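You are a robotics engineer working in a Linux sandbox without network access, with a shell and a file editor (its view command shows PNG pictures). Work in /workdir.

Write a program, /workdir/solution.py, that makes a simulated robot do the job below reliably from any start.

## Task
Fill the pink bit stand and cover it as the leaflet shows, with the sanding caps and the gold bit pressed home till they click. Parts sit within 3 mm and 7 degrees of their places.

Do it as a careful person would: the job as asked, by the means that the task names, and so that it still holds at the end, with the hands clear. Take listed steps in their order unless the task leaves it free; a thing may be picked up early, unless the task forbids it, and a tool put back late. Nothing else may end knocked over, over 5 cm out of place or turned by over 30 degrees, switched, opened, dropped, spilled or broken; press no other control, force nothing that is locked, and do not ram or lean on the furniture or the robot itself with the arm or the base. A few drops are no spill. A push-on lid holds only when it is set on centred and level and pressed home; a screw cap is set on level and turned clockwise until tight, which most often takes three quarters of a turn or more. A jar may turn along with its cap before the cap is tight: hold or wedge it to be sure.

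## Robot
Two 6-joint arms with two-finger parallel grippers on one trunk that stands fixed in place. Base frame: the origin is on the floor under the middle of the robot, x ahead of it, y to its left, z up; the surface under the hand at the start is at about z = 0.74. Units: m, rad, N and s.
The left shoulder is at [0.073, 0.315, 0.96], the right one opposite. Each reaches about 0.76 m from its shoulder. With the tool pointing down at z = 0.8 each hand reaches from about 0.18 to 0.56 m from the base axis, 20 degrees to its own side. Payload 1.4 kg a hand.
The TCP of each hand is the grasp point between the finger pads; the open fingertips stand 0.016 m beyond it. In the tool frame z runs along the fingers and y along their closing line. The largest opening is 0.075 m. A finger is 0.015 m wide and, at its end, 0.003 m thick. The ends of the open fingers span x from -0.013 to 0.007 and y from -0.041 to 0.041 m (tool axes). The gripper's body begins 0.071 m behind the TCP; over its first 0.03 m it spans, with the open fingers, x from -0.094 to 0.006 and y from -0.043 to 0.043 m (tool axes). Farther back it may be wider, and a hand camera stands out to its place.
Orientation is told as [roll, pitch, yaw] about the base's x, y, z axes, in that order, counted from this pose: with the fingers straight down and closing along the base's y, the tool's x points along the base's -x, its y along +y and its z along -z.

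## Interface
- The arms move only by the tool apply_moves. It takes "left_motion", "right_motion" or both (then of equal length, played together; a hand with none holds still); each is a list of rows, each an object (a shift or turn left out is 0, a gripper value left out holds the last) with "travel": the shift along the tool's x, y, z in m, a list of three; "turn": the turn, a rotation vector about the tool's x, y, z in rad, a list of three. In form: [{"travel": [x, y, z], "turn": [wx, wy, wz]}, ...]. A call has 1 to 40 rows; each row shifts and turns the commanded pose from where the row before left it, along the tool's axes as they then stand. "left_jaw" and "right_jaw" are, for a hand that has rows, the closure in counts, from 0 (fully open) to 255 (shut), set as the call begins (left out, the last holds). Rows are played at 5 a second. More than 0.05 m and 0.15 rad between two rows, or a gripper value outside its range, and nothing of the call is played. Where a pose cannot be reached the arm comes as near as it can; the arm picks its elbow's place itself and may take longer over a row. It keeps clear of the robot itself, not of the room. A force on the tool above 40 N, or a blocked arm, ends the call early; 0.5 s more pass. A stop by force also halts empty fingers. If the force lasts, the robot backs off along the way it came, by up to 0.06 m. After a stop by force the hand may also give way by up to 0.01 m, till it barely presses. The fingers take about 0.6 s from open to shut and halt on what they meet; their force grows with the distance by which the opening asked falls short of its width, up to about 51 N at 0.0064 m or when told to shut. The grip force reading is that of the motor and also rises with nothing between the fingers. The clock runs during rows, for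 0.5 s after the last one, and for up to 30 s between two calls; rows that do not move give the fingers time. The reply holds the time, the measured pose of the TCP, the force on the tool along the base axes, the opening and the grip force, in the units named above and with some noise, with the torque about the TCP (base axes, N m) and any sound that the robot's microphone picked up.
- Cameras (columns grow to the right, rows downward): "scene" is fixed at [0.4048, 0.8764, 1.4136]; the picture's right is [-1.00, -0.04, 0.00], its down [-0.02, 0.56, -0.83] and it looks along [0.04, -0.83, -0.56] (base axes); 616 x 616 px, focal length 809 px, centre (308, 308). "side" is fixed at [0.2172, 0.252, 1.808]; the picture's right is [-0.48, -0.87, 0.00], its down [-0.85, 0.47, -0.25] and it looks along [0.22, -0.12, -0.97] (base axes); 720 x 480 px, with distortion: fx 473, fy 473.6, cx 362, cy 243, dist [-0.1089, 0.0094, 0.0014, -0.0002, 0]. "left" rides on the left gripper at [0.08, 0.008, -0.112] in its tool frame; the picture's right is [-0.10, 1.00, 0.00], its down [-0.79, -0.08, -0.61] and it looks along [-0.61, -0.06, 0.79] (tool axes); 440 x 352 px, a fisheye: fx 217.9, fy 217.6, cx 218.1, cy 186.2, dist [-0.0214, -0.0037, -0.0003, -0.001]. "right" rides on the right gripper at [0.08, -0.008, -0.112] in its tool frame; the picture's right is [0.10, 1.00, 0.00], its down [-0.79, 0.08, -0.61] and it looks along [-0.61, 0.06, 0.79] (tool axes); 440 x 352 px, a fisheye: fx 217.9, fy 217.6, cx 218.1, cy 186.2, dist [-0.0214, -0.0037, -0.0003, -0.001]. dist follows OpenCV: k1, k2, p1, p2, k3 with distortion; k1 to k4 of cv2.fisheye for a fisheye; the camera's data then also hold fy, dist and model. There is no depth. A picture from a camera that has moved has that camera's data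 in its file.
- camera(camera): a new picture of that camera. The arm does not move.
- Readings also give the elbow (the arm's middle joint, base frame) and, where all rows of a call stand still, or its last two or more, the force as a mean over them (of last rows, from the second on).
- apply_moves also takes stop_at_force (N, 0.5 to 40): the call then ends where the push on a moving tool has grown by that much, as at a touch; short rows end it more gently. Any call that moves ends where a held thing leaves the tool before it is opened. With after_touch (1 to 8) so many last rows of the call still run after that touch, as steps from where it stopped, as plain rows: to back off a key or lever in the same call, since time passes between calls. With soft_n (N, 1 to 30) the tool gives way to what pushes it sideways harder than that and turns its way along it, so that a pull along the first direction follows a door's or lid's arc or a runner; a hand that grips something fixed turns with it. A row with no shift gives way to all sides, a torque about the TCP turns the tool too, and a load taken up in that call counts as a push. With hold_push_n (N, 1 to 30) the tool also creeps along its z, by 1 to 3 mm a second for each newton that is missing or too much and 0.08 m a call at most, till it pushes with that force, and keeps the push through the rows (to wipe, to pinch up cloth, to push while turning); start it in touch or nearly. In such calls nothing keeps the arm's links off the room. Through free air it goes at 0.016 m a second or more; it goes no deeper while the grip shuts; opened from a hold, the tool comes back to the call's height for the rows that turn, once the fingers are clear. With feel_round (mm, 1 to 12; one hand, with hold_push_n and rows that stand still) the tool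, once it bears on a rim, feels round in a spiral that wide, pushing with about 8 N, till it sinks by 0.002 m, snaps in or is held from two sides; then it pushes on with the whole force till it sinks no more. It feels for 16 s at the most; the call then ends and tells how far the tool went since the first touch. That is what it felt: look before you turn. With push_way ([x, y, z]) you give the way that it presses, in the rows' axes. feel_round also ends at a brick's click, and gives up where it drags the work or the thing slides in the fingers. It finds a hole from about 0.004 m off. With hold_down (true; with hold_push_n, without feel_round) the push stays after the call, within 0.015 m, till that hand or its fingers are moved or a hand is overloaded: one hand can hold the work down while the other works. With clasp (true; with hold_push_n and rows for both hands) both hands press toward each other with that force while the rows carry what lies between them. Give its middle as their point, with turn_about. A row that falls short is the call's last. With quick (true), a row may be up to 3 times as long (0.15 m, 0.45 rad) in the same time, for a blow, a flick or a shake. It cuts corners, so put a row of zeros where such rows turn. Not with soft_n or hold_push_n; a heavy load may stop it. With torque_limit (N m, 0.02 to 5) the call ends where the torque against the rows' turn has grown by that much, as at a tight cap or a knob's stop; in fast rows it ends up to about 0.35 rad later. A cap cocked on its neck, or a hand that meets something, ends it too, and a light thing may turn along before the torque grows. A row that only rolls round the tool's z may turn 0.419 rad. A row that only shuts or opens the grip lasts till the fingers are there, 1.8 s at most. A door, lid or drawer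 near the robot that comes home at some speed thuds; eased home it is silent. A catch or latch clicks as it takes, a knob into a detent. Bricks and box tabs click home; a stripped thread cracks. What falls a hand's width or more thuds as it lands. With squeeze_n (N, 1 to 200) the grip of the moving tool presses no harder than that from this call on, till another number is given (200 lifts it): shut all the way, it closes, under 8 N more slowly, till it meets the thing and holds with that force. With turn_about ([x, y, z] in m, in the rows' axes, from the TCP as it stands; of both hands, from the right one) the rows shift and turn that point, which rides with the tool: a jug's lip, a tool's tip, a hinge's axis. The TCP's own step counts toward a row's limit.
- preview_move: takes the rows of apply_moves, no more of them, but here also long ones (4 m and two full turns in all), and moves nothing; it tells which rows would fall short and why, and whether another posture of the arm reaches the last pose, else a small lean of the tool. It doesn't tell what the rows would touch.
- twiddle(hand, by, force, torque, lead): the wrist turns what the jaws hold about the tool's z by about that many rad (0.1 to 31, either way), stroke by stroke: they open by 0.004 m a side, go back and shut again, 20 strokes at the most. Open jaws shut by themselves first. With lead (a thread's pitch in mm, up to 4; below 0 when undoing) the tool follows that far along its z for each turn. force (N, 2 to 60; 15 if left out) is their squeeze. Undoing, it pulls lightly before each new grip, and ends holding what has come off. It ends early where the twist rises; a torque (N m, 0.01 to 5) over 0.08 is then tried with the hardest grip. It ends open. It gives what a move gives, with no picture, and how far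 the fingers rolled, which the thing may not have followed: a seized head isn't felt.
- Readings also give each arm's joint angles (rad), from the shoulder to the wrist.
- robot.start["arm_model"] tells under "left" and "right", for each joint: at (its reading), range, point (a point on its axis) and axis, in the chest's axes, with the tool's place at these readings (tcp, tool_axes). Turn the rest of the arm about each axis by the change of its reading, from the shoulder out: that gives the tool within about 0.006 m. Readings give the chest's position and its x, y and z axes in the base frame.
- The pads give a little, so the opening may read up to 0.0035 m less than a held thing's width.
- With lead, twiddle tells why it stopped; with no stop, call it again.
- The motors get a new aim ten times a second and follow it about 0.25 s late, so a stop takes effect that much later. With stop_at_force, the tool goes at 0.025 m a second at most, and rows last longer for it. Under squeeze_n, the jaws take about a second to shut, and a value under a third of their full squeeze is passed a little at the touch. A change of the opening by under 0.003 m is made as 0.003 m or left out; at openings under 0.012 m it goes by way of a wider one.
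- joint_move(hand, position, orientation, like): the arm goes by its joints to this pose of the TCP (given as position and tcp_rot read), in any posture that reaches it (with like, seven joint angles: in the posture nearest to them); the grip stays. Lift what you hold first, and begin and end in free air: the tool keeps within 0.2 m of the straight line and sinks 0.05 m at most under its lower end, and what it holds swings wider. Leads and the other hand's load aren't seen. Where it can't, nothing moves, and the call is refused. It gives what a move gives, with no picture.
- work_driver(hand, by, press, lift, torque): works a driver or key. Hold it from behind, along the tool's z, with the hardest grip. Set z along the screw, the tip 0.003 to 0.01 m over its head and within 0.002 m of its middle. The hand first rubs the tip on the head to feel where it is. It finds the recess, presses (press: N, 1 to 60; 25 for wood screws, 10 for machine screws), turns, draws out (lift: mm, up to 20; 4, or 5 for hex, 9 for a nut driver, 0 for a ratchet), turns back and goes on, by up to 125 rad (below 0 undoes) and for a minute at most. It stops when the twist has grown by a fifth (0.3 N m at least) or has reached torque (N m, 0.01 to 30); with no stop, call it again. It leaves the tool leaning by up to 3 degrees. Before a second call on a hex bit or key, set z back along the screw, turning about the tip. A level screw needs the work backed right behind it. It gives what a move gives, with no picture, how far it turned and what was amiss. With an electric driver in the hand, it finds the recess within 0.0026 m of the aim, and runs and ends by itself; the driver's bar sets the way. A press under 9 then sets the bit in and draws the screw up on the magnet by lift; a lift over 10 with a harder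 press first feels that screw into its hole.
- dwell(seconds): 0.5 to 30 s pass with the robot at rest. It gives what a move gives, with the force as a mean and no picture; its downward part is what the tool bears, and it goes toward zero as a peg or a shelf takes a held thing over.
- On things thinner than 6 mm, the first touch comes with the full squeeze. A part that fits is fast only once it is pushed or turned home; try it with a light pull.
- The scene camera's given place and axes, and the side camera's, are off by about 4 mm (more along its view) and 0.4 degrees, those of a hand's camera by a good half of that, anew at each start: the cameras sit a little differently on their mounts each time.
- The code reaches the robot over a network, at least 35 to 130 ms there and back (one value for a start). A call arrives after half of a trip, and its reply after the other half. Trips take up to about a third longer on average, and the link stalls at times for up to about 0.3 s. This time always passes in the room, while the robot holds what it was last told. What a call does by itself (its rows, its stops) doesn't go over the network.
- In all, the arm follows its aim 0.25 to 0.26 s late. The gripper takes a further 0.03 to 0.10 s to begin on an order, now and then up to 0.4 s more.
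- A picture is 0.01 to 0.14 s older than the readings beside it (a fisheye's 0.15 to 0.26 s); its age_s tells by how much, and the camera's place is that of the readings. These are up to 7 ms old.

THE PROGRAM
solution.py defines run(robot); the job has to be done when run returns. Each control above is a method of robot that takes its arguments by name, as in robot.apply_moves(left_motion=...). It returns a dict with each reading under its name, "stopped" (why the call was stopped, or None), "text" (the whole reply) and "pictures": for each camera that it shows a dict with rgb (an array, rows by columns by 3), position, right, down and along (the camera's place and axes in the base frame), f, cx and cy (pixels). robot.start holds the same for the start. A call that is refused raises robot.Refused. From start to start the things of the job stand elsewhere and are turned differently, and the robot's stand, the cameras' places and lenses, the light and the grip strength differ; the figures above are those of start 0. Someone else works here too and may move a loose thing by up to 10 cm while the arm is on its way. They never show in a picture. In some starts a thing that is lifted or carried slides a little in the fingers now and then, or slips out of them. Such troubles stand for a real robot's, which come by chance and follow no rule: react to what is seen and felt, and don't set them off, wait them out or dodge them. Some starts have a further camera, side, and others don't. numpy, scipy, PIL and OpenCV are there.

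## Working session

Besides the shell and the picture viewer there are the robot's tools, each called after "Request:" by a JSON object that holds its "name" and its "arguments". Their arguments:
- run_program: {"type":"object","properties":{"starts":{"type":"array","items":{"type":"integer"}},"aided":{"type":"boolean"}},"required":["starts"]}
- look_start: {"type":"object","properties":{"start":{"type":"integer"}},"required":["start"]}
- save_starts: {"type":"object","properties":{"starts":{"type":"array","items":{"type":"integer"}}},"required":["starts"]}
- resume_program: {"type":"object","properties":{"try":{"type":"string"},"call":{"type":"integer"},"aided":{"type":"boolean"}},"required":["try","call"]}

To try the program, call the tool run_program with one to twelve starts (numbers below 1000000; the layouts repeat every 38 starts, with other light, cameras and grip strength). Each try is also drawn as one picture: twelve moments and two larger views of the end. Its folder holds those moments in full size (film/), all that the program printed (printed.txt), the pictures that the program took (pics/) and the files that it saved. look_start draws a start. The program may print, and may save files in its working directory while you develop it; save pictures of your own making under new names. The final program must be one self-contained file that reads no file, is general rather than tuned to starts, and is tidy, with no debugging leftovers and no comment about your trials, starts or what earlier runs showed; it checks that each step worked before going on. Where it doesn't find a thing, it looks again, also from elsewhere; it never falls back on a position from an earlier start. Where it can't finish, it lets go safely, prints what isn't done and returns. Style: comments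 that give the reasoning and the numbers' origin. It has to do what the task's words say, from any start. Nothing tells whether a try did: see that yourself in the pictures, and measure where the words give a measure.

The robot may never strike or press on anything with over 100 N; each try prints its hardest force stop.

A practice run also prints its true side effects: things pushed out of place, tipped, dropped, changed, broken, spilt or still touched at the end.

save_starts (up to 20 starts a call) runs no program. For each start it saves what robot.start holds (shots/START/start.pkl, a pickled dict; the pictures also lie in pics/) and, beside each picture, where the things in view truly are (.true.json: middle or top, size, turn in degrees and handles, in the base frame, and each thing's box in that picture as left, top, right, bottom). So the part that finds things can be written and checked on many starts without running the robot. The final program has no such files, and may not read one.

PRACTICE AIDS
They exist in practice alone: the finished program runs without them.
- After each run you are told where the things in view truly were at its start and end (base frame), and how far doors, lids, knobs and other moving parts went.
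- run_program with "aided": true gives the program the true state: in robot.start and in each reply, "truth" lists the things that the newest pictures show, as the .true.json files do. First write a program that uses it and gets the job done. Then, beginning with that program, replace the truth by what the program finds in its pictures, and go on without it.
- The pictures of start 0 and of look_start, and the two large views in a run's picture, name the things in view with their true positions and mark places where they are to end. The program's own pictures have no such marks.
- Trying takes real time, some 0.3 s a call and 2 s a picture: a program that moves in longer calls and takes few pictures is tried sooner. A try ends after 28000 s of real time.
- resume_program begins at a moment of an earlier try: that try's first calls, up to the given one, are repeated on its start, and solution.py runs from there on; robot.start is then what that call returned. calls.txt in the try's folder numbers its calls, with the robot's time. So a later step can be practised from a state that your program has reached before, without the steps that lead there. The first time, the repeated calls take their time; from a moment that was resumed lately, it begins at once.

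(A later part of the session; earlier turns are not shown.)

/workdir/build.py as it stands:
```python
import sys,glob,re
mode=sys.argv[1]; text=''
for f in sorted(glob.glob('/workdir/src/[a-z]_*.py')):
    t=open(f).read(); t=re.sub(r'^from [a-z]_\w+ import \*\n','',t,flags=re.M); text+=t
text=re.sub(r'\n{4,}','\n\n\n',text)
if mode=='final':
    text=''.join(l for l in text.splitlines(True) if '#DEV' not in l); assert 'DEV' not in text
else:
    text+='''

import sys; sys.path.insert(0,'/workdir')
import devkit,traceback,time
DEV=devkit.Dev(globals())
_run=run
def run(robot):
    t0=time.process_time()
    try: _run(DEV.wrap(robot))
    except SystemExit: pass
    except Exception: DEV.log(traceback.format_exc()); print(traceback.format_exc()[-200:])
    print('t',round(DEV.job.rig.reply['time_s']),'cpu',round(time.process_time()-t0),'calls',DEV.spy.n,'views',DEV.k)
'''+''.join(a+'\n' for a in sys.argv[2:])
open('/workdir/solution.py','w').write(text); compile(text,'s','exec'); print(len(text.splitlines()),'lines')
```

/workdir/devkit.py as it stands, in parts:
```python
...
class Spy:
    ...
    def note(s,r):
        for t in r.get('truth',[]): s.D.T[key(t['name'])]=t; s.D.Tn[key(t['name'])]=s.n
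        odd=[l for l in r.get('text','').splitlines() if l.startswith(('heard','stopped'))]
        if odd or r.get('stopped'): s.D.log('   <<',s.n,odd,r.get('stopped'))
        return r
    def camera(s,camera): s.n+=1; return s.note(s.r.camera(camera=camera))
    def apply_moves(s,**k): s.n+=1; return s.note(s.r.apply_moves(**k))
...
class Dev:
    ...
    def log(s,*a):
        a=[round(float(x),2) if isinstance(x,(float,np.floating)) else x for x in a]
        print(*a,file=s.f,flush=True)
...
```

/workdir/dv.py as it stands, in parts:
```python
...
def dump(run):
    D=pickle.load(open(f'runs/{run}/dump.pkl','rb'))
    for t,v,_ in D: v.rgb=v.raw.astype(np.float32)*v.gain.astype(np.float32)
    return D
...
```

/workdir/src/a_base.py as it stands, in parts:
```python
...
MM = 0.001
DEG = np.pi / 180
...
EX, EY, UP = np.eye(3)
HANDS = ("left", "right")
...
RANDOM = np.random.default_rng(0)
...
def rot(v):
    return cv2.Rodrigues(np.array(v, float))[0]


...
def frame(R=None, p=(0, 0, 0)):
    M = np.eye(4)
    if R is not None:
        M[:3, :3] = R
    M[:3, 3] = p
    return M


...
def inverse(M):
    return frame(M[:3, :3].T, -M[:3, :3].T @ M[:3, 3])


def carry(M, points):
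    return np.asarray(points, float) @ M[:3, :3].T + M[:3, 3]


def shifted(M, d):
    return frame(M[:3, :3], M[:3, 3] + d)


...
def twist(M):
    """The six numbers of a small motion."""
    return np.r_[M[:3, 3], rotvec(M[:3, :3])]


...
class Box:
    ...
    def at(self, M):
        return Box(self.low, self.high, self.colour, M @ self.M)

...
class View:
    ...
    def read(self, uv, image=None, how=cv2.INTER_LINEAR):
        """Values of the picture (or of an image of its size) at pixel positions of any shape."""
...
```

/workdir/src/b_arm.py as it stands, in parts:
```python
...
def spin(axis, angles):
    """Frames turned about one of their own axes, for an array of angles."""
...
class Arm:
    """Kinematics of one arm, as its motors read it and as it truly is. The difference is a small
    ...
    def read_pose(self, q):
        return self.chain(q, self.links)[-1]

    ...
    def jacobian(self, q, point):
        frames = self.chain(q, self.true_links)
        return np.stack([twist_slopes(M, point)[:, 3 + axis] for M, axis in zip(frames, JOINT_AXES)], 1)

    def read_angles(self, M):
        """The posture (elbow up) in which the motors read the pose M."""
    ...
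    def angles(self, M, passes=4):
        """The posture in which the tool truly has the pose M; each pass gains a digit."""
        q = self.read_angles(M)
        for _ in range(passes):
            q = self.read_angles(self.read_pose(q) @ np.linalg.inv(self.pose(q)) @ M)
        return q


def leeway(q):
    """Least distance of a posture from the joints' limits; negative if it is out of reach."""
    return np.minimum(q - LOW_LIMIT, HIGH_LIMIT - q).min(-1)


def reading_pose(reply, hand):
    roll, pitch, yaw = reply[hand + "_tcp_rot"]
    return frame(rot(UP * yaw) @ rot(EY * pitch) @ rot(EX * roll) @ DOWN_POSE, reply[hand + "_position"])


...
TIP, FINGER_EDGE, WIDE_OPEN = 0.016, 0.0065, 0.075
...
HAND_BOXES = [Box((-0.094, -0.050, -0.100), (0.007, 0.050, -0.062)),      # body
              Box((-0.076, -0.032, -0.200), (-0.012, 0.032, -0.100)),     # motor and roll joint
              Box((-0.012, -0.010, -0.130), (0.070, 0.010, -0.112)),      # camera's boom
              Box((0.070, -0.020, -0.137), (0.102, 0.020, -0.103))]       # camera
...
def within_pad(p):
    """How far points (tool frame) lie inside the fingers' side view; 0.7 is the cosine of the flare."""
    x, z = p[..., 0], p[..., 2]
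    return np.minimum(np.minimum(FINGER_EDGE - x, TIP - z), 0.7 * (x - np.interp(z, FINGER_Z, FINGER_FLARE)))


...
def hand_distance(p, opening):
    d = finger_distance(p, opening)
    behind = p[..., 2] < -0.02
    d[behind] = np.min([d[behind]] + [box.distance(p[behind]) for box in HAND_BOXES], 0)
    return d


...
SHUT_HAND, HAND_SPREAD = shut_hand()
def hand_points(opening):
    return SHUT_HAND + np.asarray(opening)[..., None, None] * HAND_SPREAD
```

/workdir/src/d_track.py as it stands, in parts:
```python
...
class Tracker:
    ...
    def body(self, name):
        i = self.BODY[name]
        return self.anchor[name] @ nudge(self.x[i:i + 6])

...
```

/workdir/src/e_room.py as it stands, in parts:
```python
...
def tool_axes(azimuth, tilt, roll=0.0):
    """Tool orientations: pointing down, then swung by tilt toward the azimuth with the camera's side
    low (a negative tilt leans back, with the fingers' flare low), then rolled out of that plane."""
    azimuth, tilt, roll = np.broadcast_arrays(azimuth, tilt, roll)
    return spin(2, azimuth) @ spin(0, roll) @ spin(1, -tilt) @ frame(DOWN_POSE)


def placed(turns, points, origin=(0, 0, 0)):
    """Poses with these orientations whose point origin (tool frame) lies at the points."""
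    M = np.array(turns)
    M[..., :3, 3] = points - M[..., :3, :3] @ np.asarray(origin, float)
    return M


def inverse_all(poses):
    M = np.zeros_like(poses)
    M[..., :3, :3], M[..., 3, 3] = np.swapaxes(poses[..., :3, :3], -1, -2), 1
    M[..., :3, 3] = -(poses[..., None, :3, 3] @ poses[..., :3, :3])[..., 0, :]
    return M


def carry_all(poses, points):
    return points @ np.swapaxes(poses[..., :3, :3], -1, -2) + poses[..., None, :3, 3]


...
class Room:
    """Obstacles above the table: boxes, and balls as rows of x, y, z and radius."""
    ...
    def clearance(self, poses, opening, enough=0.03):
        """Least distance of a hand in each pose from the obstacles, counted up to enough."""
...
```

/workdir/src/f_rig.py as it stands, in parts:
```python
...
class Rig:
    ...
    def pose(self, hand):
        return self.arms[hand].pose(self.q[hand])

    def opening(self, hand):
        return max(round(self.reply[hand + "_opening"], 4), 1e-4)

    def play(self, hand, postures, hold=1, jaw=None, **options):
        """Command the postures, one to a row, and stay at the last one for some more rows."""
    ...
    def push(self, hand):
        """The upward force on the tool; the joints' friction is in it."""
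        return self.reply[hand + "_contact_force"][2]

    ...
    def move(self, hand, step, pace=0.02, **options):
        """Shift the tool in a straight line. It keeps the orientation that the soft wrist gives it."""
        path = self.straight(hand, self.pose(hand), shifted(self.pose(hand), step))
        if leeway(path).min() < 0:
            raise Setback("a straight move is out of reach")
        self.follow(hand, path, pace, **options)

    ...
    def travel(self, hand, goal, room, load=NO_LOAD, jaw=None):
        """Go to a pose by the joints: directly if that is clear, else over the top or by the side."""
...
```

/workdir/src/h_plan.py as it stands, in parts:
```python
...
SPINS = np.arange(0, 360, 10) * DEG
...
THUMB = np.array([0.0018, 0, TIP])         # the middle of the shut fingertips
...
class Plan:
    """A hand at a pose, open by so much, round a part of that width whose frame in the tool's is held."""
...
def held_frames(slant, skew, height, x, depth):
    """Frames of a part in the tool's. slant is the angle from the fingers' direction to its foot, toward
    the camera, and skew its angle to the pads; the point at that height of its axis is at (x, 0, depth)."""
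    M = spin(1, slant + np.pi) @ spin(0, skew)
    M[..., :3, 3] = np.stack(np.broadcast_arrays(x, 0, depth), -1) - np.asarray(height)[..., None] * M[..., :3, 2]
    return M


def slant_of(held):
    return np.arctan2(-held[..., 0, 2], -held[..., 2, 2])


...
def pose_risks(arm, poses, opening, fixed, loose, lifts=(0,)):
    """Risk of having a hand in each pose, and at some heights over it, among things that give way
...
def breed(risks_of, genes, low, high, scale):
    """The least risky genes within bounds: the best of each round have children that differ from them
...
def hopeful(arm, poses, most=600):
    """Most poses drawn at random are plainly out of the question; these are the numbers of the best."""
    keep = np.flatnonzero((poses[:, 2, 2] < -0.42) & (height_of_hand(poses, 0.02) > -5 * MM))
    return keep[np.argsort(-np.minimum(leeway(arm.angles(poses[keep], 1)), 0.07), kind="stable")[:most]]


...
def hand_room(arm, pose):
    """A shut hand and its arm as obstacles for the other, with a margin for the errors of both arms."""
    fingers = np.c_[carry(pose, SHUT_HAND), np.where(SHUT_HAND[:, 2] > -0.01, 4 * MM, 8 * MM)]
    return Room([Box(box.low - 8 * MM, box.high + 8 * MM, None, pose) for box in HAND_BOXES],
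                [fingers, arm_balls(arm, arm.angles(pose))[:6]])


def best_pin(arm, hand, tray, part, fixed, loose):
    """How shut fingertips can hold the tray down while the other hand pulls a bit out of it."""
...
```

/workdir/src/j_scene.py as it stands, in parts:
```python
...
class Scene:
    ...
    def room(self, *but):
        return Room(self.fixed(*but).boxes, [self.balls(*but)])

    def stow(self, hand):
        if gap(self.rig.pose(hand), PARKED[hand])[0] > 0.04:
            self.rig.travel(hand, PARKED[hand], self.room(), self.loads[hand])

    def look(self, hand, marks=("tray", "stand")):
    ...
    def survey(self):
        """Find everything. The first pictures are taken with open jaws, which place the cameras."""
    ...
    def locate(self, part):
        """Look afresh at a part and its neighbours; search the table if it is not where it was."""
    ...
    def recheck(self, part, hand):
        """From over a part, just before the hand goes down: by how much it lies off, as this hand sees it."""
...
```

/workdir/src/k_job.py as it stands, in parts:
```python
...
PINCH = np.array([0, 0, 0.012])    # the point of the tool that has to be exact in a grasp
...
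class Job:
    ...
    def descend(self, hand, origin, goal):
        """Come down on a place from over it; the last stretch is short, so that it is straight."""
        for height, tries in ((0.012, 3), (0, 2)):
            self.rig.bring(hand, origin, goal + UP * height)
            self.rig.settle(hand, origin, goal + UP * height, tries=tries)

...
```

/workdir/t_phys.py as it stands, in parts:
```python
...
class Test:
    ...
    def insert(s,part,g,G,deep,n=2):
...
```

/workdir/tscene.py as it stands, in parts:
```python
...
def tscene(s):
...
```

View /workdir/view/a.png

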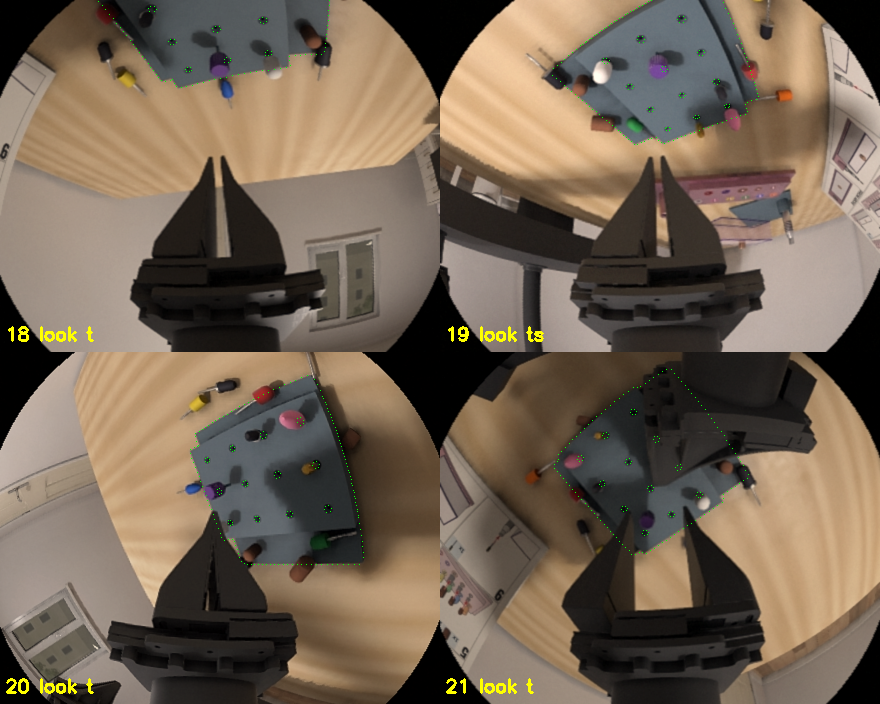

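```bash
cd /workdir; cat > exp_c.py <<'EOF'
def work(self):
    rig,scene=self.rig,self.scene
    scene.survey()
    name={0:'orange',2:'green',13:'purple',14:'white',3:'orange',5:'purple',28:'blue',6:'yellow',35:'blue'}[DEV.start%38]
    part=self.parts[name]; scene.locate(part)
    fixed,loose=scene.fixed(),scene.loose(); hand,other='left','right'
    pin=best_pin(rig.arms[other],other,self.tracker.body('tray'),part,fixed,loose); hr=hand_room(rig.arms[other],pin.pose)
    fx=Room(fixed.boxes+hr.boxes,[fixed.balls,hr.balls])
    # deep upright grips
    held=held_frames(np.array(0.0),np.array(0.0),np.array(0.018),-0.003,TIP)
    poses=part.frame()@spin(2,SPINS)@inverse(held); r=pose_risks(rig.arms[hand],poses,0.024,fx,loose,(0,0.01,0.03))
    r2=np.maximum(np.maximum(r,np.roll(r,1)),np.roll(r,-1)); i=r2.argmin()
    plan=Plan(r2[i],hand,poses[i],0.024,held,0.012)
    DEV.plan('take',part,plan); DEV.log('pin',pin.risk,(carry(pin.pose,THUMB)-part.centre)/MM,pin.pose[:3,2],'closing in tray',(inverse(self.tracker.body('tray'))@plan.pose)[:3,1])
    scene.stow(hand); rig.travel(other,shifted(pin.pose,UP*0.04),scene.room(),jaw=0); scene.look(other)
    rig.travel(hand, shifted(plan.pose, UP * 0.044), scene.room(), jaw=plan.opening)
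    shift=scene.recheck(part,hand)
    self.descend(other,THUMB,carry(pin.pose,THUMB))
    spot=carry(rig.pose(other),THUMB); K=[]
    def note(h):
        q=rig.q[h]; arm=rig.arms[h]; J=Arm(h).jacobian(q,arm.read_pose(q)[:3,3])
        K.append((h,arm.read_angles(rig.aim[h])-q,J.T@np.r_[rig.reply[h+'_contact_force'],rig.reply[h+'_torque']]))
    self.descend(hand,PINCH,carry(plan.pose,PINCH)+shift)
    for k in range(14):
        drift=(carry(rig.pose(other),THUMB)-spot)*(1,1,0); rig.move(other,-0.9*drift-UP*0.005); note(other)
        if rig.push(other)>13: break
    rig.play(hand, [], hold=6, jaw=0, squeeze_n=200)
    z0=rig.pose(hand)[2,3]
    def state(tag):
        rig.robot.camera(camera='scene'); note(hand); note(other)
        T=DEV.T; import pickle; pickle.dump(K,open('K.pkl','wb'))
        DEV.log(tag,'t',rig.reply['time_s'],'dz',(rig.pose(hand)[2,3]-z0)/MM,'F',rig.reply[hand+'_contact_force'],'pin',rig.push(other),'open',rig.opening(hand)/MM,[(np.round((np.array(T[n]['centre'])-DEV.T1[n]['centre'])*1000).astype(int).tolist(),T[n]['tilt'],T[n]['yaw']) for n in (name,'small mandrel')])
    rig.robot.camera(camera='scene'); DEV.T1=dict(DEV.T)
    state('grasped')
    def wig(axis,amp,n,per):
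        q=rig.q[hand]; arm=rig.arms[hand]; M=rig.pose(hand); piv=carry(M@held,UP*0.010); off=arm.read_angles(rig.aim[hand])-q
        a=np.concatenate([np.sin(np.arange(1,per+1)/per*2*np.pi)*amp]*n); axis=M[:3,:3]@axis
        rig.play(hand,[arm.angles(frame(None,piv)@frame(rot(axis*x))@frame(None,-piv)@M)+off for x in a],hold=1)
    def pull():
        for k in range(5):
            if rig.push(hand)<-6: break
            rig.move(hand,UP*0.003,0.004)
            if rig.pose(hand)[2,3]-z0>0.03: state('out'); raise SystemExit
    try:
        pull(); state('lift')
        for k in range(2): rig.play(hand,[],hold=15); state('dwell'); pull()
        for k in range(4): wig(UP,0.2,5,8); state('twist'); pull()
        for k in range(4): wig(EX,0.15,5,8); state('rock x'); pull()
        for k in range(4): wig(EY,0.15,5,8); state('rock y'); pull()
    except Setback as s: DEV.log('SETBACK',s); state('end')
    raise SystemExit
Job.work=work
EOF
python build.py dev "$(cat exp_c.py)"
```

```text
2588 lines
```

Request:
{"name": "run_program", "arguments": {"starts": [2,13,14], "aided": true}}

```text
start 2: the program ran to its end; ended at 128 s after 46 calls; force stops 0; side effects: none; picture: runs/022_start2/film.png
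truly, at the start (base frame, m): bit stand middle [0.461, -0.027, 0.765], turned -139.0 degrees; orange polisher middle [0.56, 0.188, 0.747], turned 136.0 degrees; blue polisher middle [0.522, 0.238, 0.769], turned -90.0 degrees; green polisher middle [0.494, 0.178, 0.768], turned 108.0 degrees; yellow polisher middle [0.49, 0.206, 0.767], turned -90.0 degrees; pink polisher middle [0.522, 0.142, 0.769], turned -90.0 degrees; white polisher middle [0.458, 0.238, 0.767], turned -90.0 degrees; small mandrel middle [0.522, 0.174, 0.765], turned -90.0 degrees; medium mandrel middle [0.426, 0.262, 0.754], turned 81.0 degrees; large mandrel middle [0.591, 0.167, 0.748], turned -137.0 degrees; purple brush bit middle [0.522, 0.206, 0.767], turned -90.0 degrees; red felt bit middle [0.562, 0.227, 0.746], turned 175.0 degrees; drill handpiece middle [0.579, -0.226, 0.799], turned -87.0 degrees; clear dust cover middle [0.431, -0.345, 0.782], turned 61.0 degrees; small sanding cap middle [0.422, 0.15, 0.753], turned -90.0 degrees; medium sanding cap middle [0.617, 0.186, 0.746], turned 58.0 degrees
truly, at the end (base frame, m): bit stand middle [0.461, -0.027, 0.765], turned -139.0 degrees; orange polisher middle [0.56, 0.188, 0.747], turned 136.0 degrees; blue polisher middle [0.522, 0.238, 0.769], turned -90.0 degrees; green polisher middle [0.494, 0.178, 0.768], turned 108.0 degrees; yellow polisher middle [0.49, 0.206, 0.767], turned -90.0 degrees; pink polisher middle [0.522, 0.142, 0.769], turned -90.0 degrees; white polisher middle [0.458, 0.238, 0.767], turned -90.0 degrees; small mandrel middle [0.522, 0.174, 0.765], turned -90.0 degrees; medium mandrel middle [0.426, 0.262, 0.754], turned 81.0 degrees; large mandrel middle [0.591, 0.167, 0.748], turned -137.0 degrees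; purple brush bit middle [0.522, 0.206, 0.767], turned -90.0 degrees; red felt bit middle [0.562, 0.227, 0.746], turned 175.0 degrees; drill handpiece middle [0.579, -0.226, 0.799], turned -87.0 degrees; clear dust cover middle [0.431, -0.345, 0.782], turned 61.0 degrees; small sanding cap middle [0.422, 0.15, 0.753], turned -90.0 degrees; medium sanding cap middle [0.617, 0.186, 0.746], turned 58.0 degrees
^^^^^^^^^^^^^^^^^^^^^^^^^^^^^^^^^^^^^^^^^^^^^^^
  File "solution.py", line 1043, in play
    raise Setback(f"the {hand} arm stopped: {trouble}")
<run_path>.Setback: the left arm stopped: out of reach

t 128 cpu 21 calls 46 views 20

start 13: the program ran to its end; ended at 136 s after 46 calls; force stops 0; side effects: none; picture: runs/022_start13/film.png
truly, at the start (base frame, m): bit stand middle [0.466, -0.059, 0.765], turned 154.0 degrees; orange polisher middle [0.573, 0.118, 0.746], turned 77.0 degrees; blue polisher middle [0.502, 0.301, 0.746], turned -4.0 degrees; green polisher middle [0.431, 0.146, 0.752], turned -170.0 degrees; yellow polisher middle [0.582, 0.248, 0.746], turned -176.0 degrees; pink polisher middle [0.522, 0.142, 0.769], turned -90.0 degrees; white polisher middle [0.458, 0.238, 0.767], turned -90.0 degrees; small mandrel middle [0.522, 0.174, 0.765], turned -90.0 degrees; medium mandrel middle [0.586, 0.209, 0.746], turned 165.0 degrees; large mandrel middle [0.409, 0.264, 0.753], turned -2.0 degrees; purple brush bit middle [0.493, 0.222, 0.768], turned 30.0 degrees; red felt bit middle [0.553, 0.176, 0.752], turned 7.0 degrees; drill handpiece middle [0.571, -0.218, 0.799], turned -86.0 degrees; clear dust cover middle [0.442, -0.32, 0.781], turned -53.0 degrees; small sanding cap middle [0.501, 0.115, 0.745],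 turned -145.0 degrees; medium sanding cap middle [0.422, 0.23, 0.755], turned -90.0 degrees
truly, at the end (base frame, m): bit stand middle [0.466, -0.059, 0.765], turned 154.0 degrees; orange polisher middle [0.573, 0.118, 0.746], turned 77.0 degrees; blue polisher middle [0.502, 0.301, 0.746], turned -4.0 degrees; green polisher middle [0.431, 0.146, 0.752], turned -170.0 degrees; yellow polisher middle [0.582, 0.248, 0.746], turned -176.0 degrees; pink polisher middle [0.522, 0.142, 0.769], turned -90.0 degrees; white polisher middle [0.458, 0.238, 0.767], turned -90.0 degrees; small mandrel middle [0.522, 0.174, 0.765], turned -90.0 degrees; medium mandrel middle [0.586, 0.209, 0.746], turned 165.0 degrees; large mandrel middle [0.409, 0.264, 0.753], turned -2.0 degrees; purple brush bit middle [0.493, 0.222, 0.768], turned 30.0 degrees; red felt bit middle [0.553, 0.176, 0.752], turned 7.0 degrees; drill handpiece middle [0.571, -0.218, 0.799], turned -86.0 degrees; clear dust cover middle [0.442, -0.32, 0.781], turned -53.0 degrees; small sanding cap middle [0.501, 0.115, 0.745], turned -145.0 degrees; medium sanding cap middle [0.422, 0.23, 0.755], turned -90.0 degrees
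^^^^^^^^^^^^^^^^^^^^^^^^^^^^^^^^^^^^^^^^^^^^^^^
  File "solution.py", line 1043, in play
    raise Setback(f"the {hand} arm stopped: {trouble}")
<run_path>.Setback: the left arm stopped: out of reach

t 136 cpu 20 calls 46 views 20

start 14: the program ran to its end; ended at 138 s after 46 calls; force stops 0; side effects: none; picture: runs/022_start14/film.png
truly, at the start (base frame, m): bit stand middle [0.485, -0.003, 0.765], turned -10.0 degrees; orange polisher middle [0.621, 0.25, 0.745], turned 148.0 degrees; blue polisher middle [0.507, 0.159, 0.746], turned -77.0 degrees; green polisher middle [0.616, 0.208, 0.746], turned 178.0 degrees; yellow polisher middle [0.435, 0.137, 0.746], turned 80.0 degrees; pink polisher middle [0.614, 0.292, 0.746], turned 137.0 degrees; white polisher middle [0.538, 0.259, 0.767], turned -163.0 degrees; small mandrel middle [0.572, 0.224, 0.765], turned -90.0 degrees; medium mandrel middle [0.508, 0.256, 0.767], turned -90.0 degrees; large mandrel middle [0.571, 0.172, 0.764], turned -107.0 degrees; purple brush bit middle [0.458, 0.309, 0.747], turned -136.0 degrees; red felt bit middle [0.5, 0.359, 0.746], turned -77.0 degrees; drill handpiece middle [0.623, -0.19, 0.799], turned -87.0 degrees; clear dust cover middle [0.544, -0.254, 0.783], turned -87.0 degrees; small sanding cap middle [0.485, 0.238, 0.751], turned 2.0 degrees; medium sanding cap middle [0.472, 0.28, 0.755], turned -90.0 degrees
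truly, at the end (base frame, m): bit stand middle [0.485, -0.003, 0.765], turned -10.0 degrees; orange polisher middle [0.621, 0.25, 0.745], turned 148.0 degrees; blue polisher middle [0.507, 0.159, 0.746], turned -77.0 degrees; green polisher middle [0.616, 0.208, 0.746], turned 178.0 degrees; yellow polisher middle [0.435, 0.137, 0.746], turned 80.0 degrees; pink polisher middle [0.614, 0.292, 0.746], turned 137.0 degrees; white polisher middle [0.538, 0.259, 0.767], turned -163.0 degrees; small mandrel middle [0.572, 0.224, 0.765], turned -90.0 degrees; medium mandrel middle [0.508, 0.256, 0.767], turned -90.0 degrees; large mandrel middle [0.571, 0.172, 0.764], turned -107.0 degrees; purple brush bit middle [0.458, 0.309, 0.747], turned -136.0 degrees; red felt bit middle [0.5, 0.359, 0.746], turned -77.0 degrees; drill handpiece middle [0.623, -0.19, 0.799], turned -87.0 degrees; clear dust cover middle [0.544, -0.254, 0.783], turned -87.0 degrees; small sanding cap middle [0.485, 0.238, 0.751], turned 2.0 degrees; medium sanding cap middle [0.472, 0.28, 0.755], turned -90.0 degrees
^^^^^^^^^^^^^^^^^^^^^^^^^^^^^^^^^^^^^^^^^^^^^^^
  File "solution.py", line 1043, in play
    raise Setback(f"the {hand} arm stopped: {trouble}")
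<run_path>.Setback: the left arm stopped: out of reach

t 138 cpu 19 calls 46 views 20
```

```bash
cd /workdir; for s in 2 13 14; do echo == $s; grep -v '^  fit\|^  \[v' runs/022_start$s/log.txt | head -24 | cut -c1-170; done
```

```text
== 2
take green left risk 1.62 slant -0 w 12.0 open 24 z [-0.0, -0.0, -1.0] foot [-3.  0. 34.] h [23.4]
pin 0.07 [-19.9 -13.1 -13. ] [ 0.5  0.4 -0.7] closing in tray [-0.8  0.5  0. ]
Traceback (most recent call last):
  File "solution.py", line 2533, in run
    try: _run(DEV.wrap(robot))
         ~~~~^^^^^^^^^^^^^^^^^
  File "solution.py", line 2520, in run
    job.work()
    ~~~~~~~~^^
  File "solution.py", line 2552, in work
    rig.travel(hand, shifted(plan.pose, UP * 0.044), scene.room(), jaw=plan.opening)
    ~~~~~~~~~~^^^^^^^^^^^^^^^^^^^^^^^^^^^^^^^^^^^^^^^^^^^^^^^^^^^^^^^^^^^^^^^^^^^^^^
  File "solution.py", line 1133, in travel
    return self.follow(hand, path, jaw=jaw, hold=2)
           ~~~~~~~~~~~^^^^^^^^^^^^^^^^^^^^^^^^^^^^^
  File "solution.py", line 1063, in follow
    self.play(hand, np.stack([np.interp(marks[1:], way, joint) for joint in path.T], 1), **options)
    ~~~~~~~~~^^^^^^^^^^^^^^^^^^^^^^^^^^^^^^^^^^^^^^^^^^^^^^^^^^^^^^^^^^^^^^^^^^^^^^^^^^^^^^^^^^^^^^
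  File "solution.py", line 1043, in play
    raise Setback(f"the {hand} arm stopped: {trouble}")
<run_path>.Setback: the left arm stopped: out of reach

== 13
take purple left risk 2.04 slant -0 w 12.0 open 24 z [0.0, -0.0, -1.0] foot [-3.  0. 34.] h [23.3]
pin 0.06 [-14.7 -16.6 -15.5] [ 0.4  0.5 -0.8] closing in tray [-0.8 -0.6  0. ]
Traceback (most recent call last):
  File "solution.py", line 2533, in run
    try: _run(DEV.wrap(robot))
         ~~~~^^^^^^^^^^^^^^^^^
  File "solution.py", line 2520, in run
    job.work()
    ~~~~~~~~^^
  File "solution.py", line 2552, in work
    rig.travel(hand, shifted(plan.pose, UP * 0.044), scene.room(), jaw=plan.opening)
    ~~~~~~~~~~^^^^^^^^^^^^^^^^^^^^^^^^^^^^^^^^^^^^^^^^^^^^^^^^^^^^^^^^^^^^^^^^^^^^^^
  File "solution.py", line 1133, in travel
    return self.follow(hand, path, jaw=jaw, hold=2)
           ~~~~~~~~~~~^^^^^^^^^^^^^^^^^^^^^^^^^^^^^
  File "solution.py", line 1063, in follow
    self.play(hand, np.stack([np.interp(marks[1:], way, joint) for joint in path.T], 1), **options)
    ~~~~~~~~~^^^^^^^^^^^^^^^^^^^^^^^^^^^^^^^^^^^^^^^^^^^^^^^^^^^^^^^^^^^^^^^^^^^^^^^^^^^^^^^^^^^^^^
  File "solution.py", line 1043, in play
    raise Setback(f"the {hand} arm stopped: {trouble}")
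<run_path>.Setback: the left arm stopped: out of reach

== 14
take white left risk 0.34 slant -0 w 12.0 open 24 z [0.0, -0.0, -1.0] foot [-3.  0. 34.] h [23.5]
pin 0.08 [-17.  -17.6 -12.5] [ 0.5  0.5 -0.7] closing in tray [-1.  -0.2  0. ]
Traceback (most recent call last):
  File "solution.py", line 2533, in run
    try: _run(DEV.wrap(robot))
         ~~~~^^^^^^^^^^^^^^^^^
  File "solution.py", line 2520, in run
    job.work()
    ~~~~~~~~^^
  File "solution.py", line 2552, in work
    rig.travel(hand, shifted(plan.pose, UP * 0.044), scene.room(), jaw=plan.opening)
    ~~~~~~~~~~^^^^^^^^^^^^^^^^^^^^^^^^^^^^^^^^^^^^^^^^^^^^^^^^^^^^^^^^^^^^^^^^^^^^^^
  File "solution.py", line 1133, in travel
    return self.follow(hand, path, jaw=jaw, hold=2)
           ~~~~~~~~~~~^^^^^^^^^^^^^^^^^^^^^^^^^^^^^
  File "solution.py", line 1063, in follow
    self.play(hand, np.stack([np.interp(marks[1:], way, joint) for joint in path.T], 1), **options)
    ~~~~~~~~~^^^^^^^^^^^^^^^^^^^^^^^^^^^^^^^^^^^^^^^^^^^^^^^^^^^^^^^^^^^^^^^^^^^^^^^^^^^^^^^^^^^^^^
  File "solution.py", line 1043, in play
    raise Setback(f"the {hand} arm stopped: {trouble}")
<run_path>.Setback: the left arm stopped: out of reach
```

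```bash
cd /workdir; python - <<'EOF'
t=open('exp_c.py').read()
a=t.index("    held=held_frames("); b=t.index("    DEV.plan('take'")
t=t[:a]+'''    plan=deep_grasp(rig.arms[hand],hand,part,fx,loose); held=plan.held
'''+t[b:]
t='''def deep_grasp(arm,hand,part,fx,loose):
    def poses_of(g): return part.frame()@spin(2,g[:,1])@inverse_all(held_frames(g[:,0],0*g[:,0],0.034+0*g[:,0],g[:,2],g[:,3]))
    def risks(g):
        P=poses_of(g); H=inverse_all(P)@part.frame(); m=within_pad(carry_all(H,np.outer([0.027,0.034],UP))).min(1)
        return sum(pose_risks(arm,part.frame()@spin(2,a)@inverse(part.frame())@P,0.022,fx,loose,(0,0.01,0.03)) for a in (-0.2,0,0.2))/2+0.05*g[:,0]**2+10*np.maximum(0.009-m,0)
    low,high=np.array([-0.6,-4,-0.012,-0.008]),np.array([0.6,4,0,0.008]); g=RANDOM.uniform(low,high,(1500,4)); g=g[hopeful(arm,poses_of(g))]
    r,g=breed(risks,g,low,high,np.array([0.15,0.2,0.002,0.002])); P=poses_of(g)[0]
    return Plan(r,hand,P,0.022,inverse(P)@part.frame(),0.012)
'''+t
open('exp_c.py','w').write(t)
EOF
cat > pin2.py <<'EOF'
from tscene import *
np.set_printoptions(precision=1,suppress=True)
exec(open('exp_c.py').read().split('def work')[0])
arms={h:Arm(h) for h in HANDS}
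for s,n in [(2,'green'),(13,'purple'),(14,'white')]:
    parts,B,fixed,loose=tscene(s); p=parts[n]
    pin=best_pin(arms['right'],'right',B['tray'],p,fixed,loose); hr=hand_room(arms['right'],pin.pose)
    g=deep_grasp(arms['left'],'left',p,Room(fixed.boxes+hr.boxes,[fixed.balls,hr.balls]),loose)
    print(s,pin.risk,g.risk,slant_of(g.held)/DEG,g.held[:3,3]*1000,g.pose[:3,1])
EOF
OMP_NUM_THREADS=1 python pin2.py; python build.py dev "$(cat exp_c.py)"
```

```text
2 0.07572663190793057 0.2157681859299322 -8.987852346949294 [-11.8   0.   41.6] [-0.5  0.8  0. ]
13 0.06466711640963356 0.05765342490153476 -16.815918660021453 [-10.   -0.   33.9] [-0.9  0.5  0. ]
14 0.07886602490708208 0.07082702342063854 -9.888322480840795 [-5.9 -0.  35.6] [-0.9  0.3  0. ]
2593 lines
```

Request:
{"name": "run_program", "arguments": {"starts": [2,13,14], "aided": true}}

```text
start 2: the program ran to its end; ended at 137 s after 48 calls; force stops 0; side effects: none; picture: runs/023_start2/film.png
truly, at the start (base frame, m): bit stand middle [0.461, -0.027, 0.765], turned -139.0 degrees; orange polisher middle [0.56, 0.188, 0.747], turned 136.0 degrees; blue polisher middle [0.522, 0.238, 0.769], turned -90.0 degrees; green polisher middle [0.494, 0.178, 0.768], turned 108.0 degrees; yellow polisher middle [0.49, 0.206, 0.767], turned -90.0 degrees; pink polisher middle [0.522, 0.142, 0.769], turned -90.0 degrees; white polisher middle [0.458, 0.238, 0.767], turned -90.0 degrees; small mandrel middle [0.522, 0.174, 0.765], turned -90.0 degrees; medium mandrel middle [0.426, 0.262, 0.754], turned 81.0 degrees; large mandrel middle [0.591, 0.167, 0.748], turned -137.0 degrees; purple brush bit middle [0.522, 0.206, 0.767], turned -90.0 degrees; red felt bit middle [0.562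, 0.227, 0.746], turned 175.0 degrees; drill handpiece middle [0.579, -0.226, 0.799], turned -87.0 degrees; clear dust cover middle [0.431, -0.345, 0.782], turned 61.0 degrees; small sanding cap middle [0.422, 0.15, 0.753], turned -90.0 degrees; medium sanding cap middle [0.617, 0.186, 0.746], turned 58.0 degrees
truly, at the end (base frame, m): bit stand middle [0.461, -0.027, 0.765], turned -139.0 degrees; orange polisher middle [0.56, 0.188, 0.747], turned 136.0 degrees; blue polisher middle [0.522, 0.238, 0.769], turned -90.0 degrees; green polisher middle [0.494, 0.178, 0.768], turned 108.0 degrees; yellow polisher middle [0.49, 0.206, 0.767], turned -90.0 degrees; pink polisher middle [0.522, 0.142, 0.769], turned -90.0 degrees; white polisher middle [0.458, 0.238, 0.767], turned -90.0 degrees; small mandrel middle [0.522, 0.174, 0.765], turned -90.0 degrees; medium mandrel middle [0.426, 0.262, 0.754], turned 81.0 degrees; large mandrel middle [0.591, 0.167, 0.748], turned -137.0 degrees; purple brush bit middle [0.522, 0.206, 0.767], turned -90.0 degrees; red felt bit middle [0.562, 0.227, 0.746], turned 175.0 degrees; drill handpiece middle [0.579, -0.226, 0.799], turned -87.0 degrees; clear dust cover middle [0.431, -0.345, 0.782], turned 61.0 degrees; small sanding cap middle [0.422, 0.15, 0.753], turned -90.0 degrees; medium sanding cap middle [0.617, 0.186, 0.746], turned 58.0 degrees
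^^^^^^^^^^^^^^^^^^^^^^^^^^^^^^^^^^^^^^^^^^^^^^
  File "solution.py", line 1043, in play
    raise Setback(f"the {hand} arm stopped: {trouble}")
<run_path>.Setback: the right arm stopped: out of reach

t 137 cpu 25 calls 48 views 21

start 13: the program ran to its end; ended at 136 s after 46 calls; force stops 0; side effects: none; picture: runs/023_start13/film.png
truly, at the start (base frame, m): bit stand middle [0.466, -0.059, 0.765], turned 154.0 degrees; orange polisher middle [0.573, 0.118, 0.746], turned 77.0 degrees; blue polisher middle [0.502, 0.301, 0.746], turned -4.0 degrees; green polisher middle [0.431, 0.146, 0.752], turned -170.0 degrees; yellow polisher middle [0.582, 0.248, 0.746], turned -176.0 degrees; pink polisher middle [0.522, 0.142, 0.769], turned -90.0 degrees; white polisher middle [0.458, 0.238, 0.767], turned -90.0 degrees; small mandrel middle [0.522, 0.174, 0.765], turned -90.0 degrees; medium mandrel middle [0.586, 0.209, 0.746], turned 165.0 degrees; large mandrel middle [0.409, 0.264, 0.753], turned -2.0 degrees; purple brush bit middle [0.493, 0.222, 0.768], turned 30.0 degrees; red felt bit middle [0.553, 0.176, 0.752], turned 7.0 degrees; drill handpiece middle [0.571, -0.218, 0.799], turned -86.0 degrees; clear dust cover middle [0.442, -0.32, 0.781], turned -53.0 degrees; small sanding cap middle [0.501, 0.115, 0.745], turned -145.0 degrees; medium sanding cap middle [0.422, 0.23, 0.755], turned -90.0 degrees
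truly, at the end (base frame, m): bit stand middle [0.389, -0.056, 0.765], turned 153.0 degrees; orange polisher middle [0.573, 0.118, 0.746], turned 77.0 degrees; blue polisher middle [0.502, 0.301, 0.746], turned -4.0 degrees; green polisher middle [0.431, 0.146, 0.752], turned -170.0 degrees; yellow polisher middle [0.582, 0.248, 0.746], turned -176.0 degrees; pink polisher middle [0.522, 0.142, 0.769], turned -90.0 degrees; white polisher middle [0.458, 0.238, 0.767], turned -90.0 degrees; small mandrel middle [0.522, 0.174, 0.765], turned -90.0 degrees; medium mandrel middle [0.586, 0.209, 0.746], turned 165.0 degrees; large mandrel middle [0.409, 0.264, 0.753], turned -2.0 degrees; purple brush bit middle [0.493, 0.222, 0.768], turned 30.0 degrees; red felt bit middle [0.553, 0.176, 0.752], turned 7.0 degrees; drill handpiece middle [0.571, -0.218, 0.799], turned -86.0 degrees; clear dust cover middle [0.442, -0.32, 0.781], turned -53.0 degrees; small sanding cap middle [0.501, 0.115, 0.745], turned -145.0 degrees; medium sanding cap middle [0.422, 0.23, 0.755], turned -90.0 degrees
^^^^^^^^^^^^^^^^^^^^^^^^^^^^^^^^^^^^^^^^^^^^^^^
  File "solution.py", line 1043, in play
    raise Setback(f"the {hand} arm stopped: {trouble}")
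<run_path>.Setback: the left arm stopped: out of reach

t 136 cpu 24 calls 46 views 20

start 14: the program ran to its end; ended at 140 s after 48 calls; force stops 0; side effects: none; picture: runs/023_start14/film.png
truly, at the start (base frame, m): bit stand middle [0.485, -0.003, 0.765], turned -10.0 degrees; orange polisher middle [0.621, 0.25, 0.745], turned 148.0 degrees; blue polisher middle [0.507, 0.159, 0.746], turned -77.0 degrees; green polisher middle [0.616, 0.208, 0.746], turned 178.0 degrees; yellow polisher middle [0.435, 0.137, 0.746], turned 80.0 degrees; pink polisher middle [0.614, 0.292, 0.746], turned 137.0 degrees; white polisher middle [0.538, 0.259, 0.767], turned -163.0 degrees; small mandrel middle [0.572, 0.224, 0.765], turned -90.0 degrees; medium mandrel middle [0.508, 0.256, 0.767], turned -90.0 degrees; large mandrel middle [0.571, 0.172, 0.764], turned -107.0 degrees; purple brush bit middle [0.458, 0.309, 0.747], turned -136.0 degrees; red felt bit middle [0.5, 0.359, 0.746], turned -77.0 degrees; drill handpiece middle [0.623, -0.19, 0.799], turned -87.0 degrees; clear dust cover middle [0.544, -0.254, 0.783], turned -87.0 degrees; small sanding cap middle [0.485, 0.238, 0.751], turned 2.0 degrees; medium sanding cap middle [0.472, 0.28, 0.755], turned -90.0 degrees
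truly, at the end (base frame, m): bit stand middle [0.485, -0.003, 0.765], turned -10.0 degrees; orange polisher middle [0.621, 0.25, 0.745], turned 148.0 degrees; blue polisher middle [0.507, 0.159, 0.746], turned -77.0 degrees; green polisher middle [0.616, 0.208, 0.746], turned 178.0 degrees; yellow polisher middle [0.435, 0.137, 0.746], turned 80.0 degrees; pink polisher middle [0.614, 0.292, 0.746], turned 137.0 degrees; white polisher middle [0.538, 0.259, 0.767], turned -163.0 degrees; small mandrel middle [0.572, 0.224, 0.765], turned -90.0 degrees; medium mandrel middle [0.508, 0.256, 0.767], turned -90.0 degrees; large mandrel middle [0.571, 0.172, 0.764], turned -107.0 degrees; purple brush bit middle [0.458, 0.309, 0.747], turned -136.0 degrees; red felt bit middle [0.5, 0.359, 0.746], turned -77.0 degrees; drill handpiece middle [0.623, -0.19, 0.799], turned -87.0 degrees; clear dust cover middle [0.544, -0.254, 0.783], turned -87.0 degrees; small sanding cap middle [0.485, 0.238, 0.751], turned 2.0 degrees; medium sanding cap middle [0.472, 0.28, 0.755], turned -90.0 degrees
^^^^^^^^^^^^^^^^^^^^^^^^^^^^^^^^^^^^^^^^^^^^^^
  File "solution.py", line 1043, in play
    raise Setback(f"the {hand} arm stopped: {trouble}")
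<run_path>.Setback: the right arm stopped: out of reach

t 140 cpu 23 calls 48 views 21
```

```bash
cd /workdir; for s in 2 13 14; do echo == $s; grep -v '^  fit\|^  \[v' runs/023_start$s/log.txt | head -22 | cut -c1-170; done
```

```text
== 2
take green left risk 0.16 slant -6 w 12.0 open 22 z [-0.1, 0.01, -1.0] foot [-3.9  0.  41.8] h [31.2]
pin 0.07 [-20.1 -13.  -13.2] [ 0.4  0.5 -0.7] closing in tray [ 0.2  1.  -0. ]
recheck 0.74 1.0 [ 0.4 -0.4  0. ] ['tray']
Traceback (most recent call last):
  File "solution.py", line 2533, in run
    try: _run(DEV.wrap(robot))
         ~~~~^^^^^^^^^^^^^^^^^
  File "solution.py", line 2520, in run
    job.work()
    ~~~~~~~~^^
  File "solution.py", line 2559, in work
    self.descend(other,THUMB,carry(pin.pose,THUMB))
    ~~~~~~~~~~~~^^^^^^^^^^^^^^^^^^^^^^^^^^^^^^^^^^^
  File "solution.py", line 2169, in descend
    self.rig.bring(hand, origin, goal + UP * height)
    ~~~~~~~~~~~~~~^^^^^^^^^^^^^^^^^^^^^^^^^^^^^^^^^^
  File "solution.py", line 1080, in bring
    self.move(hand, goal - carry(self.pose(hand), origin), pace)
    ~~~~~~~~~^^^^^^^^^^^^^^^^^^^^^^^^^^^^^^^^^^^^^^^^^^^^^^^^^^^
  File "solution.py", line 1076, in move
    self.follow(hand, path, pace, **options)
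    ~~~~~~~~~~~^^^^^^^^^^^^^^^^^^^^^^^^^^^^^
== 13
take purple left risk 0.06 slant -15 w 12.0 open 22 z [-0.14, -0.22, -0.97] foot [-8.8  0.  34.7] h [24.9]
pin 0.06 [-15.  -17.  -15.6] [ 0.3  0.6 -0.8] closing in tray [-0.8  0.6  0. ]
Traceback (most recent call last):
  File "solution.py", line 2533, in run
    try: _run(DEV.wrap(robot))
         ~~~~^^^^^^^^^^^^^^^^^
  File "solution.py", line 2520, in run
    job.work()
    ~~~~~~~~^^
  File "solution.py", line 2557, in work
    rig.travel(hand, shifted(plan.pose, UP * 0.044), scene.room(), jaw=plan.opening)
    ~~~~~~~~~~^^^^^^^^^^^^^^^^^^^^^^^^^^^^^^^^^^^^^^^^^^^^^^^^^^^^^^^^^^^^^^^^^^^^^^
  File "solution.py", line 1133, in travel
    return self.follow(hand, path, jaw=jaw, hold=2)
           ~~~~~~~~~~~^^^^^^^^^^^^^^^^^^^^^^^^^^^^^
  File "solution.py", line 1063, in follow
    self.play(hand, np.stack([np.interp(marks[1:], way, joint) for joint in path.T], 1), **options)
    ~~~~~~~~~^^^^^^^^^^^^^^^^^^^^^^^^^^^^^^^^^^^^^^^^^^^^^^^^^^^^^^^^^^^^^^^^^^^^^^^^^^^^^^^^^^^^^^
  File "solution.py", line 1043, in play
    raise Setback(f"the {hand} arm stopped: {trouble}")
<run_path>.Setback: the left arm stopped: out of reach

== 14
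take white left risk 0.06 slant -5 w 12.0 open 22 z [-0.03, -0.08, -1.0] foot [-3.1  0.  36.4] h [25.8]
pin 0.08 [-16.  -17.1 -12.8] [ 0.6  0.4 -0.6] closing in tray [-0.9  0.4 -0. ]
recheck 0.49 1.0 [-0. -0.  0.] ['tray']
Traceback (most recent call last):
  File "solution.py", line 2533, in run
    try: _run(DEV.wrap(robot))
         ~~~~^^^^^^^^^^^^^^^^^
  File "solution.py", line 2520, in run
    job.work()
    ~~~~~~~~^^
  File "solution.py", line 2559, in work
    self.descend(other,THUMB,carry(pin.pose,THUMB))
    ~~~~~~~~~~~~^^^^^^^^^^^^^^^^^^^^^^^^^^^^^^^^^^^
  File "solution.py", line 2169, in descend
    self.rig.bring(hand, origin, goal + UP * height)
    ~~~~~~~~~~~~~~^^^^^^^^^^^^^^^^^^^^^^^^^^^^^^^^^^
  File "solution.py", line 1080, in bring
    self.move(hand, goal - carry(self.pose(hand), origin), pace)
    ~~~~~~~~~^^^^^^^^^^^^^^^^^^^^^^^^^^^^^^^^^^^^^^^^^^^^^^^^^^^
  File "solution.py", line 1076, in move
    self.follow(hand, path, pace, **options)
    ~~~~~~~~~~~^^^^^^^^^^^^^^^^^^^^^^^^^^^^^
```

```bash
cd /workdir; python - <<'EOF'
t=open('devkit.py').read()
t=t.replace("        if odd or r.get('stopped')","        if 'out of reach' in r.get('text',''): s.D.log('   <<<',[l[:400] for l in r['text'].splitlines() if 'reach' in l])\n        if odd or r.get('stopped')")
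open('devkit.py','w').write(t)
EOF
cat > solution.py <<'EOF'
import sys; sys.path.insert(0,'/workdir/src')
from k_job import *
def run(robot):
    r=robot.start; M=reading_pose(r,'right'); L=reading_pose(r,'left')
    print(r['text'][-900:])
    d=M[:3,:3].T@(-UP*0.003)
    print(robot.preview_move(right_motion=[{'travel':d.tolist()}]*14)['text'])
    hr=Room([b.at(M) for b in HAND_BOXES],[np.c_[carry(M,SHUT_HAND),0*SHUT_HAND[:,0]]])
    print(hr.clearance(L[None],r['left_opening'],0.1))
EOF
tail -3 runs/023_start2/calls.txt
```

```text
46 136.2 s apply_moves
47 136.2 s camera
48 137.0 s apply_moves
```

Request:
{"name": "resume_program", "arguments": {"try": "023_start2", "call": 48}}

```text
start 2: the program ran to its end; ended at 137 s after 1 calls; force stops 0; side effects: none; picture: runs/024_start2/film.png
truly, at the start (base frame, m): bit stand middle [0.461, -0.027, 0.765], turned -139.0 degrees; orange polisher middle [0.56, 0.188, 0.747], turned 136.0 degrees; blue polisher middle [0.522, 0.238, 0.769], turned -90.0 degrees; green polisher middle [0.494, 0.178, 0.768], turned 108.0 degrees; yellow polisher middle [0.49, 0.206, 0.767], turned -90.0 degrees; pink polisher middle [0.522, 0.142, 0.769], turned -90.0 degrees; white polisher middle [0.458, 0.238, 0.767], turned -90.0 degrees; small mandrel middle [0.522, 0.174, 0.765], turned -90.0 degrees; medium mandrel middle [0.426, 0.262, 0.754], turned 81.0 degrees; large mandrel middle [0.591, 0.167, 0.748], turned -137.0 degrees; purple brush bit middle [0.522, 0.206, 0.767], turned -90.0 degrees; red felt bit middle [0.562, 0.227, 0.746], turned 175.0 degrees; drill handpiece middle [0.579, -0.226, 0.799], turned -87.0 degrees; clear dust cover middle [0.431, -0.345, 0.782], turned 61.0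 degrees; small sanding cap middle [0.422, 0.15, 0.753], turned -90.0 degrees; medium sanding cap middle [0.617, 0.186, 0.746], turned 58.0 degrees
truly, at the end (base frame, m): bit stand middle [0.461, -0.027, 0.765], turned -139.0 degrees; orange polisher middle [0.56, 0.188, 0.747], turned 136.0 degrees; blue polisher middle [0.522, 0.238, 0.769], turned -90.0 degrees; green polisher middle [0.494, 0.178, 0.768], turned 108.0 degrees; yellow polisher middle [0.49, 0.206, 0.767], turned -90.0 degrees; pink polisher middle [0.522, 0.142, 0.769], turned -90.0 degrees; white polisher middle [0.458, 0.238, 0.767], turned -90.0 degrees; small mandrel middle [0.522, 0.174, 0.765], turned -90.0 degrees; medium mandrel middle [0.426, 0.262, 0.754], turned 81.0 degrees; large mandrel middle [0.591, 0.167, 0.748], turned -137.0 degrees; purple brush bit middle [0.522, 0.206, 0.767], turned -90.0 degrees; red felt bit middle [0.562, 0.227, 0.746], turned 175.0 degrees; drill handpiece middle [0.579, -0.226, 0.799], turned -87.0 degrees; clear dust cover middle [0.431, -0.345, 0.782], turned 61.0 degrees; small sanding cap middle [0.422, 0.15, 0.753], turned -90.0 degrees; medium sanding cap middle [0.617, 0.186, 0.746], turned 58.0 degrees
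.0
left_position: [0.4956, 0.1797, 0.8341]
left_tcp_rot: [0.009, 0.099, -0.103]
left_contact_force: [1.0, -0.7, -0.5]
left_torque: [-0.08, 0.0, -0.05]
left_opening: 0.0217
left_grip_force: 0.1
left_joint angles: [0.253, 1.213, 0.0, 0.532, 1.496, 1.566, 0.15]
left_elbow: [0.3189, 0.233, 1.0519]
right_position: [0.4761, 0.1531, 0.8197]
right_tcp_rot: [-0.674, 0.03, 2.412]
right_contact_force: [0.0, 0.1, 0.4]
right_torque: [-0.01, 0.03, -0.02]
right_opening: 0.0
right_grip_force: 36.0
right_joint angles: [0.918, 0.965, 0.0, 1.271, 0.234, 1.642, -1.529]
right_elbow: [0.204, -0.1119, 1.11]
right hand out of reach, approached as far as the arm can: row 1 (row 1: the arm would meet the other arm; short by 0.011 m and 0.0 rad)
right joints allow a turn about the tool's z of: [3.665, -0.524]
chest position: [-0.0001, -0.0001, 0.9602]
chest axes: [[1.0, 0.0, 0.0], [0.0, 1.0, 0.0], [0.0, 0.0, 1.0]]
right hand would fall short: row 1, 2, 3, 4, 5, 6, 7, 9, 11 (row 1: the arm would meet the other arm; short by 0.003 m and 0.0 rad; another posture of the arm reaches the last pose)
[0.00833225]
```

```bash
cd /workdir; cat > solution.py <<'EOF'
import sys; sys.path.insert(0,'/workdir/src')
from k_job import *
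import pickle
def rows(P):
    return [{'travel':s[:3].tolist(),'turn':s[3:].tolist()} for s in (twist(inverse(a)@b) for a,b in zip(P,P[1:]))]
def run(robot):
    r=robot.start; M=reading_pose(r,'right'); L=reading_pose(r,'left'); arm=Arm('right'); out=[]
    r=robot.apply_moves(right_motion=rows([shifted(M,k*np.array([-0.01,-0.02,0.005])) for k in range(6)]))
    r=robot.apply_moves(left_motion=rows([shifted(L,k*np.array([-0.012,-0.03,0.012])*np.array([1,0,1])) for k in range(4)]))
    M=reading_pose(r,'right'); L=reading_pose(r,'left'); op=r['left_opening']
    def clear(P):
        a=hand_distance(carry(inverse(L)@P,hand_points(0.0)),op).min(); b=hand_distance(carry(inverse(P)@L,hand_points(op)),0.0).min(); return min(a,b)
    while len(out)<260:
        P=placed(tool_axes(RANDOM.uniform(0.3,1.6),RANDOM.uniform(0.3,1.1))@spin(2,RANDOM.uniform(-2,2)),L[:3,3]+RANDOM.uniform((-0.08,-0.08,-0.05),(0.05,0.01,0.04)),THUMB)
        c=clear(P)
        if not 0.002<c<0.045 or leeway(arm.read_angles(P))<0.1: continue
        B=shifted(P,-0.07*P[:3,2]-EY*0.03)
        if leeway(arm.read_angles(B))<0.05: continue
        t=robot.preview_move(right_motion=rows([M,B,P]))['text']
        out.append((P,L,op,c,t))
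    pickle.dump(out,open('/workdir/prev.pkl','wb'))
EOF
```

```text
(no output)
```

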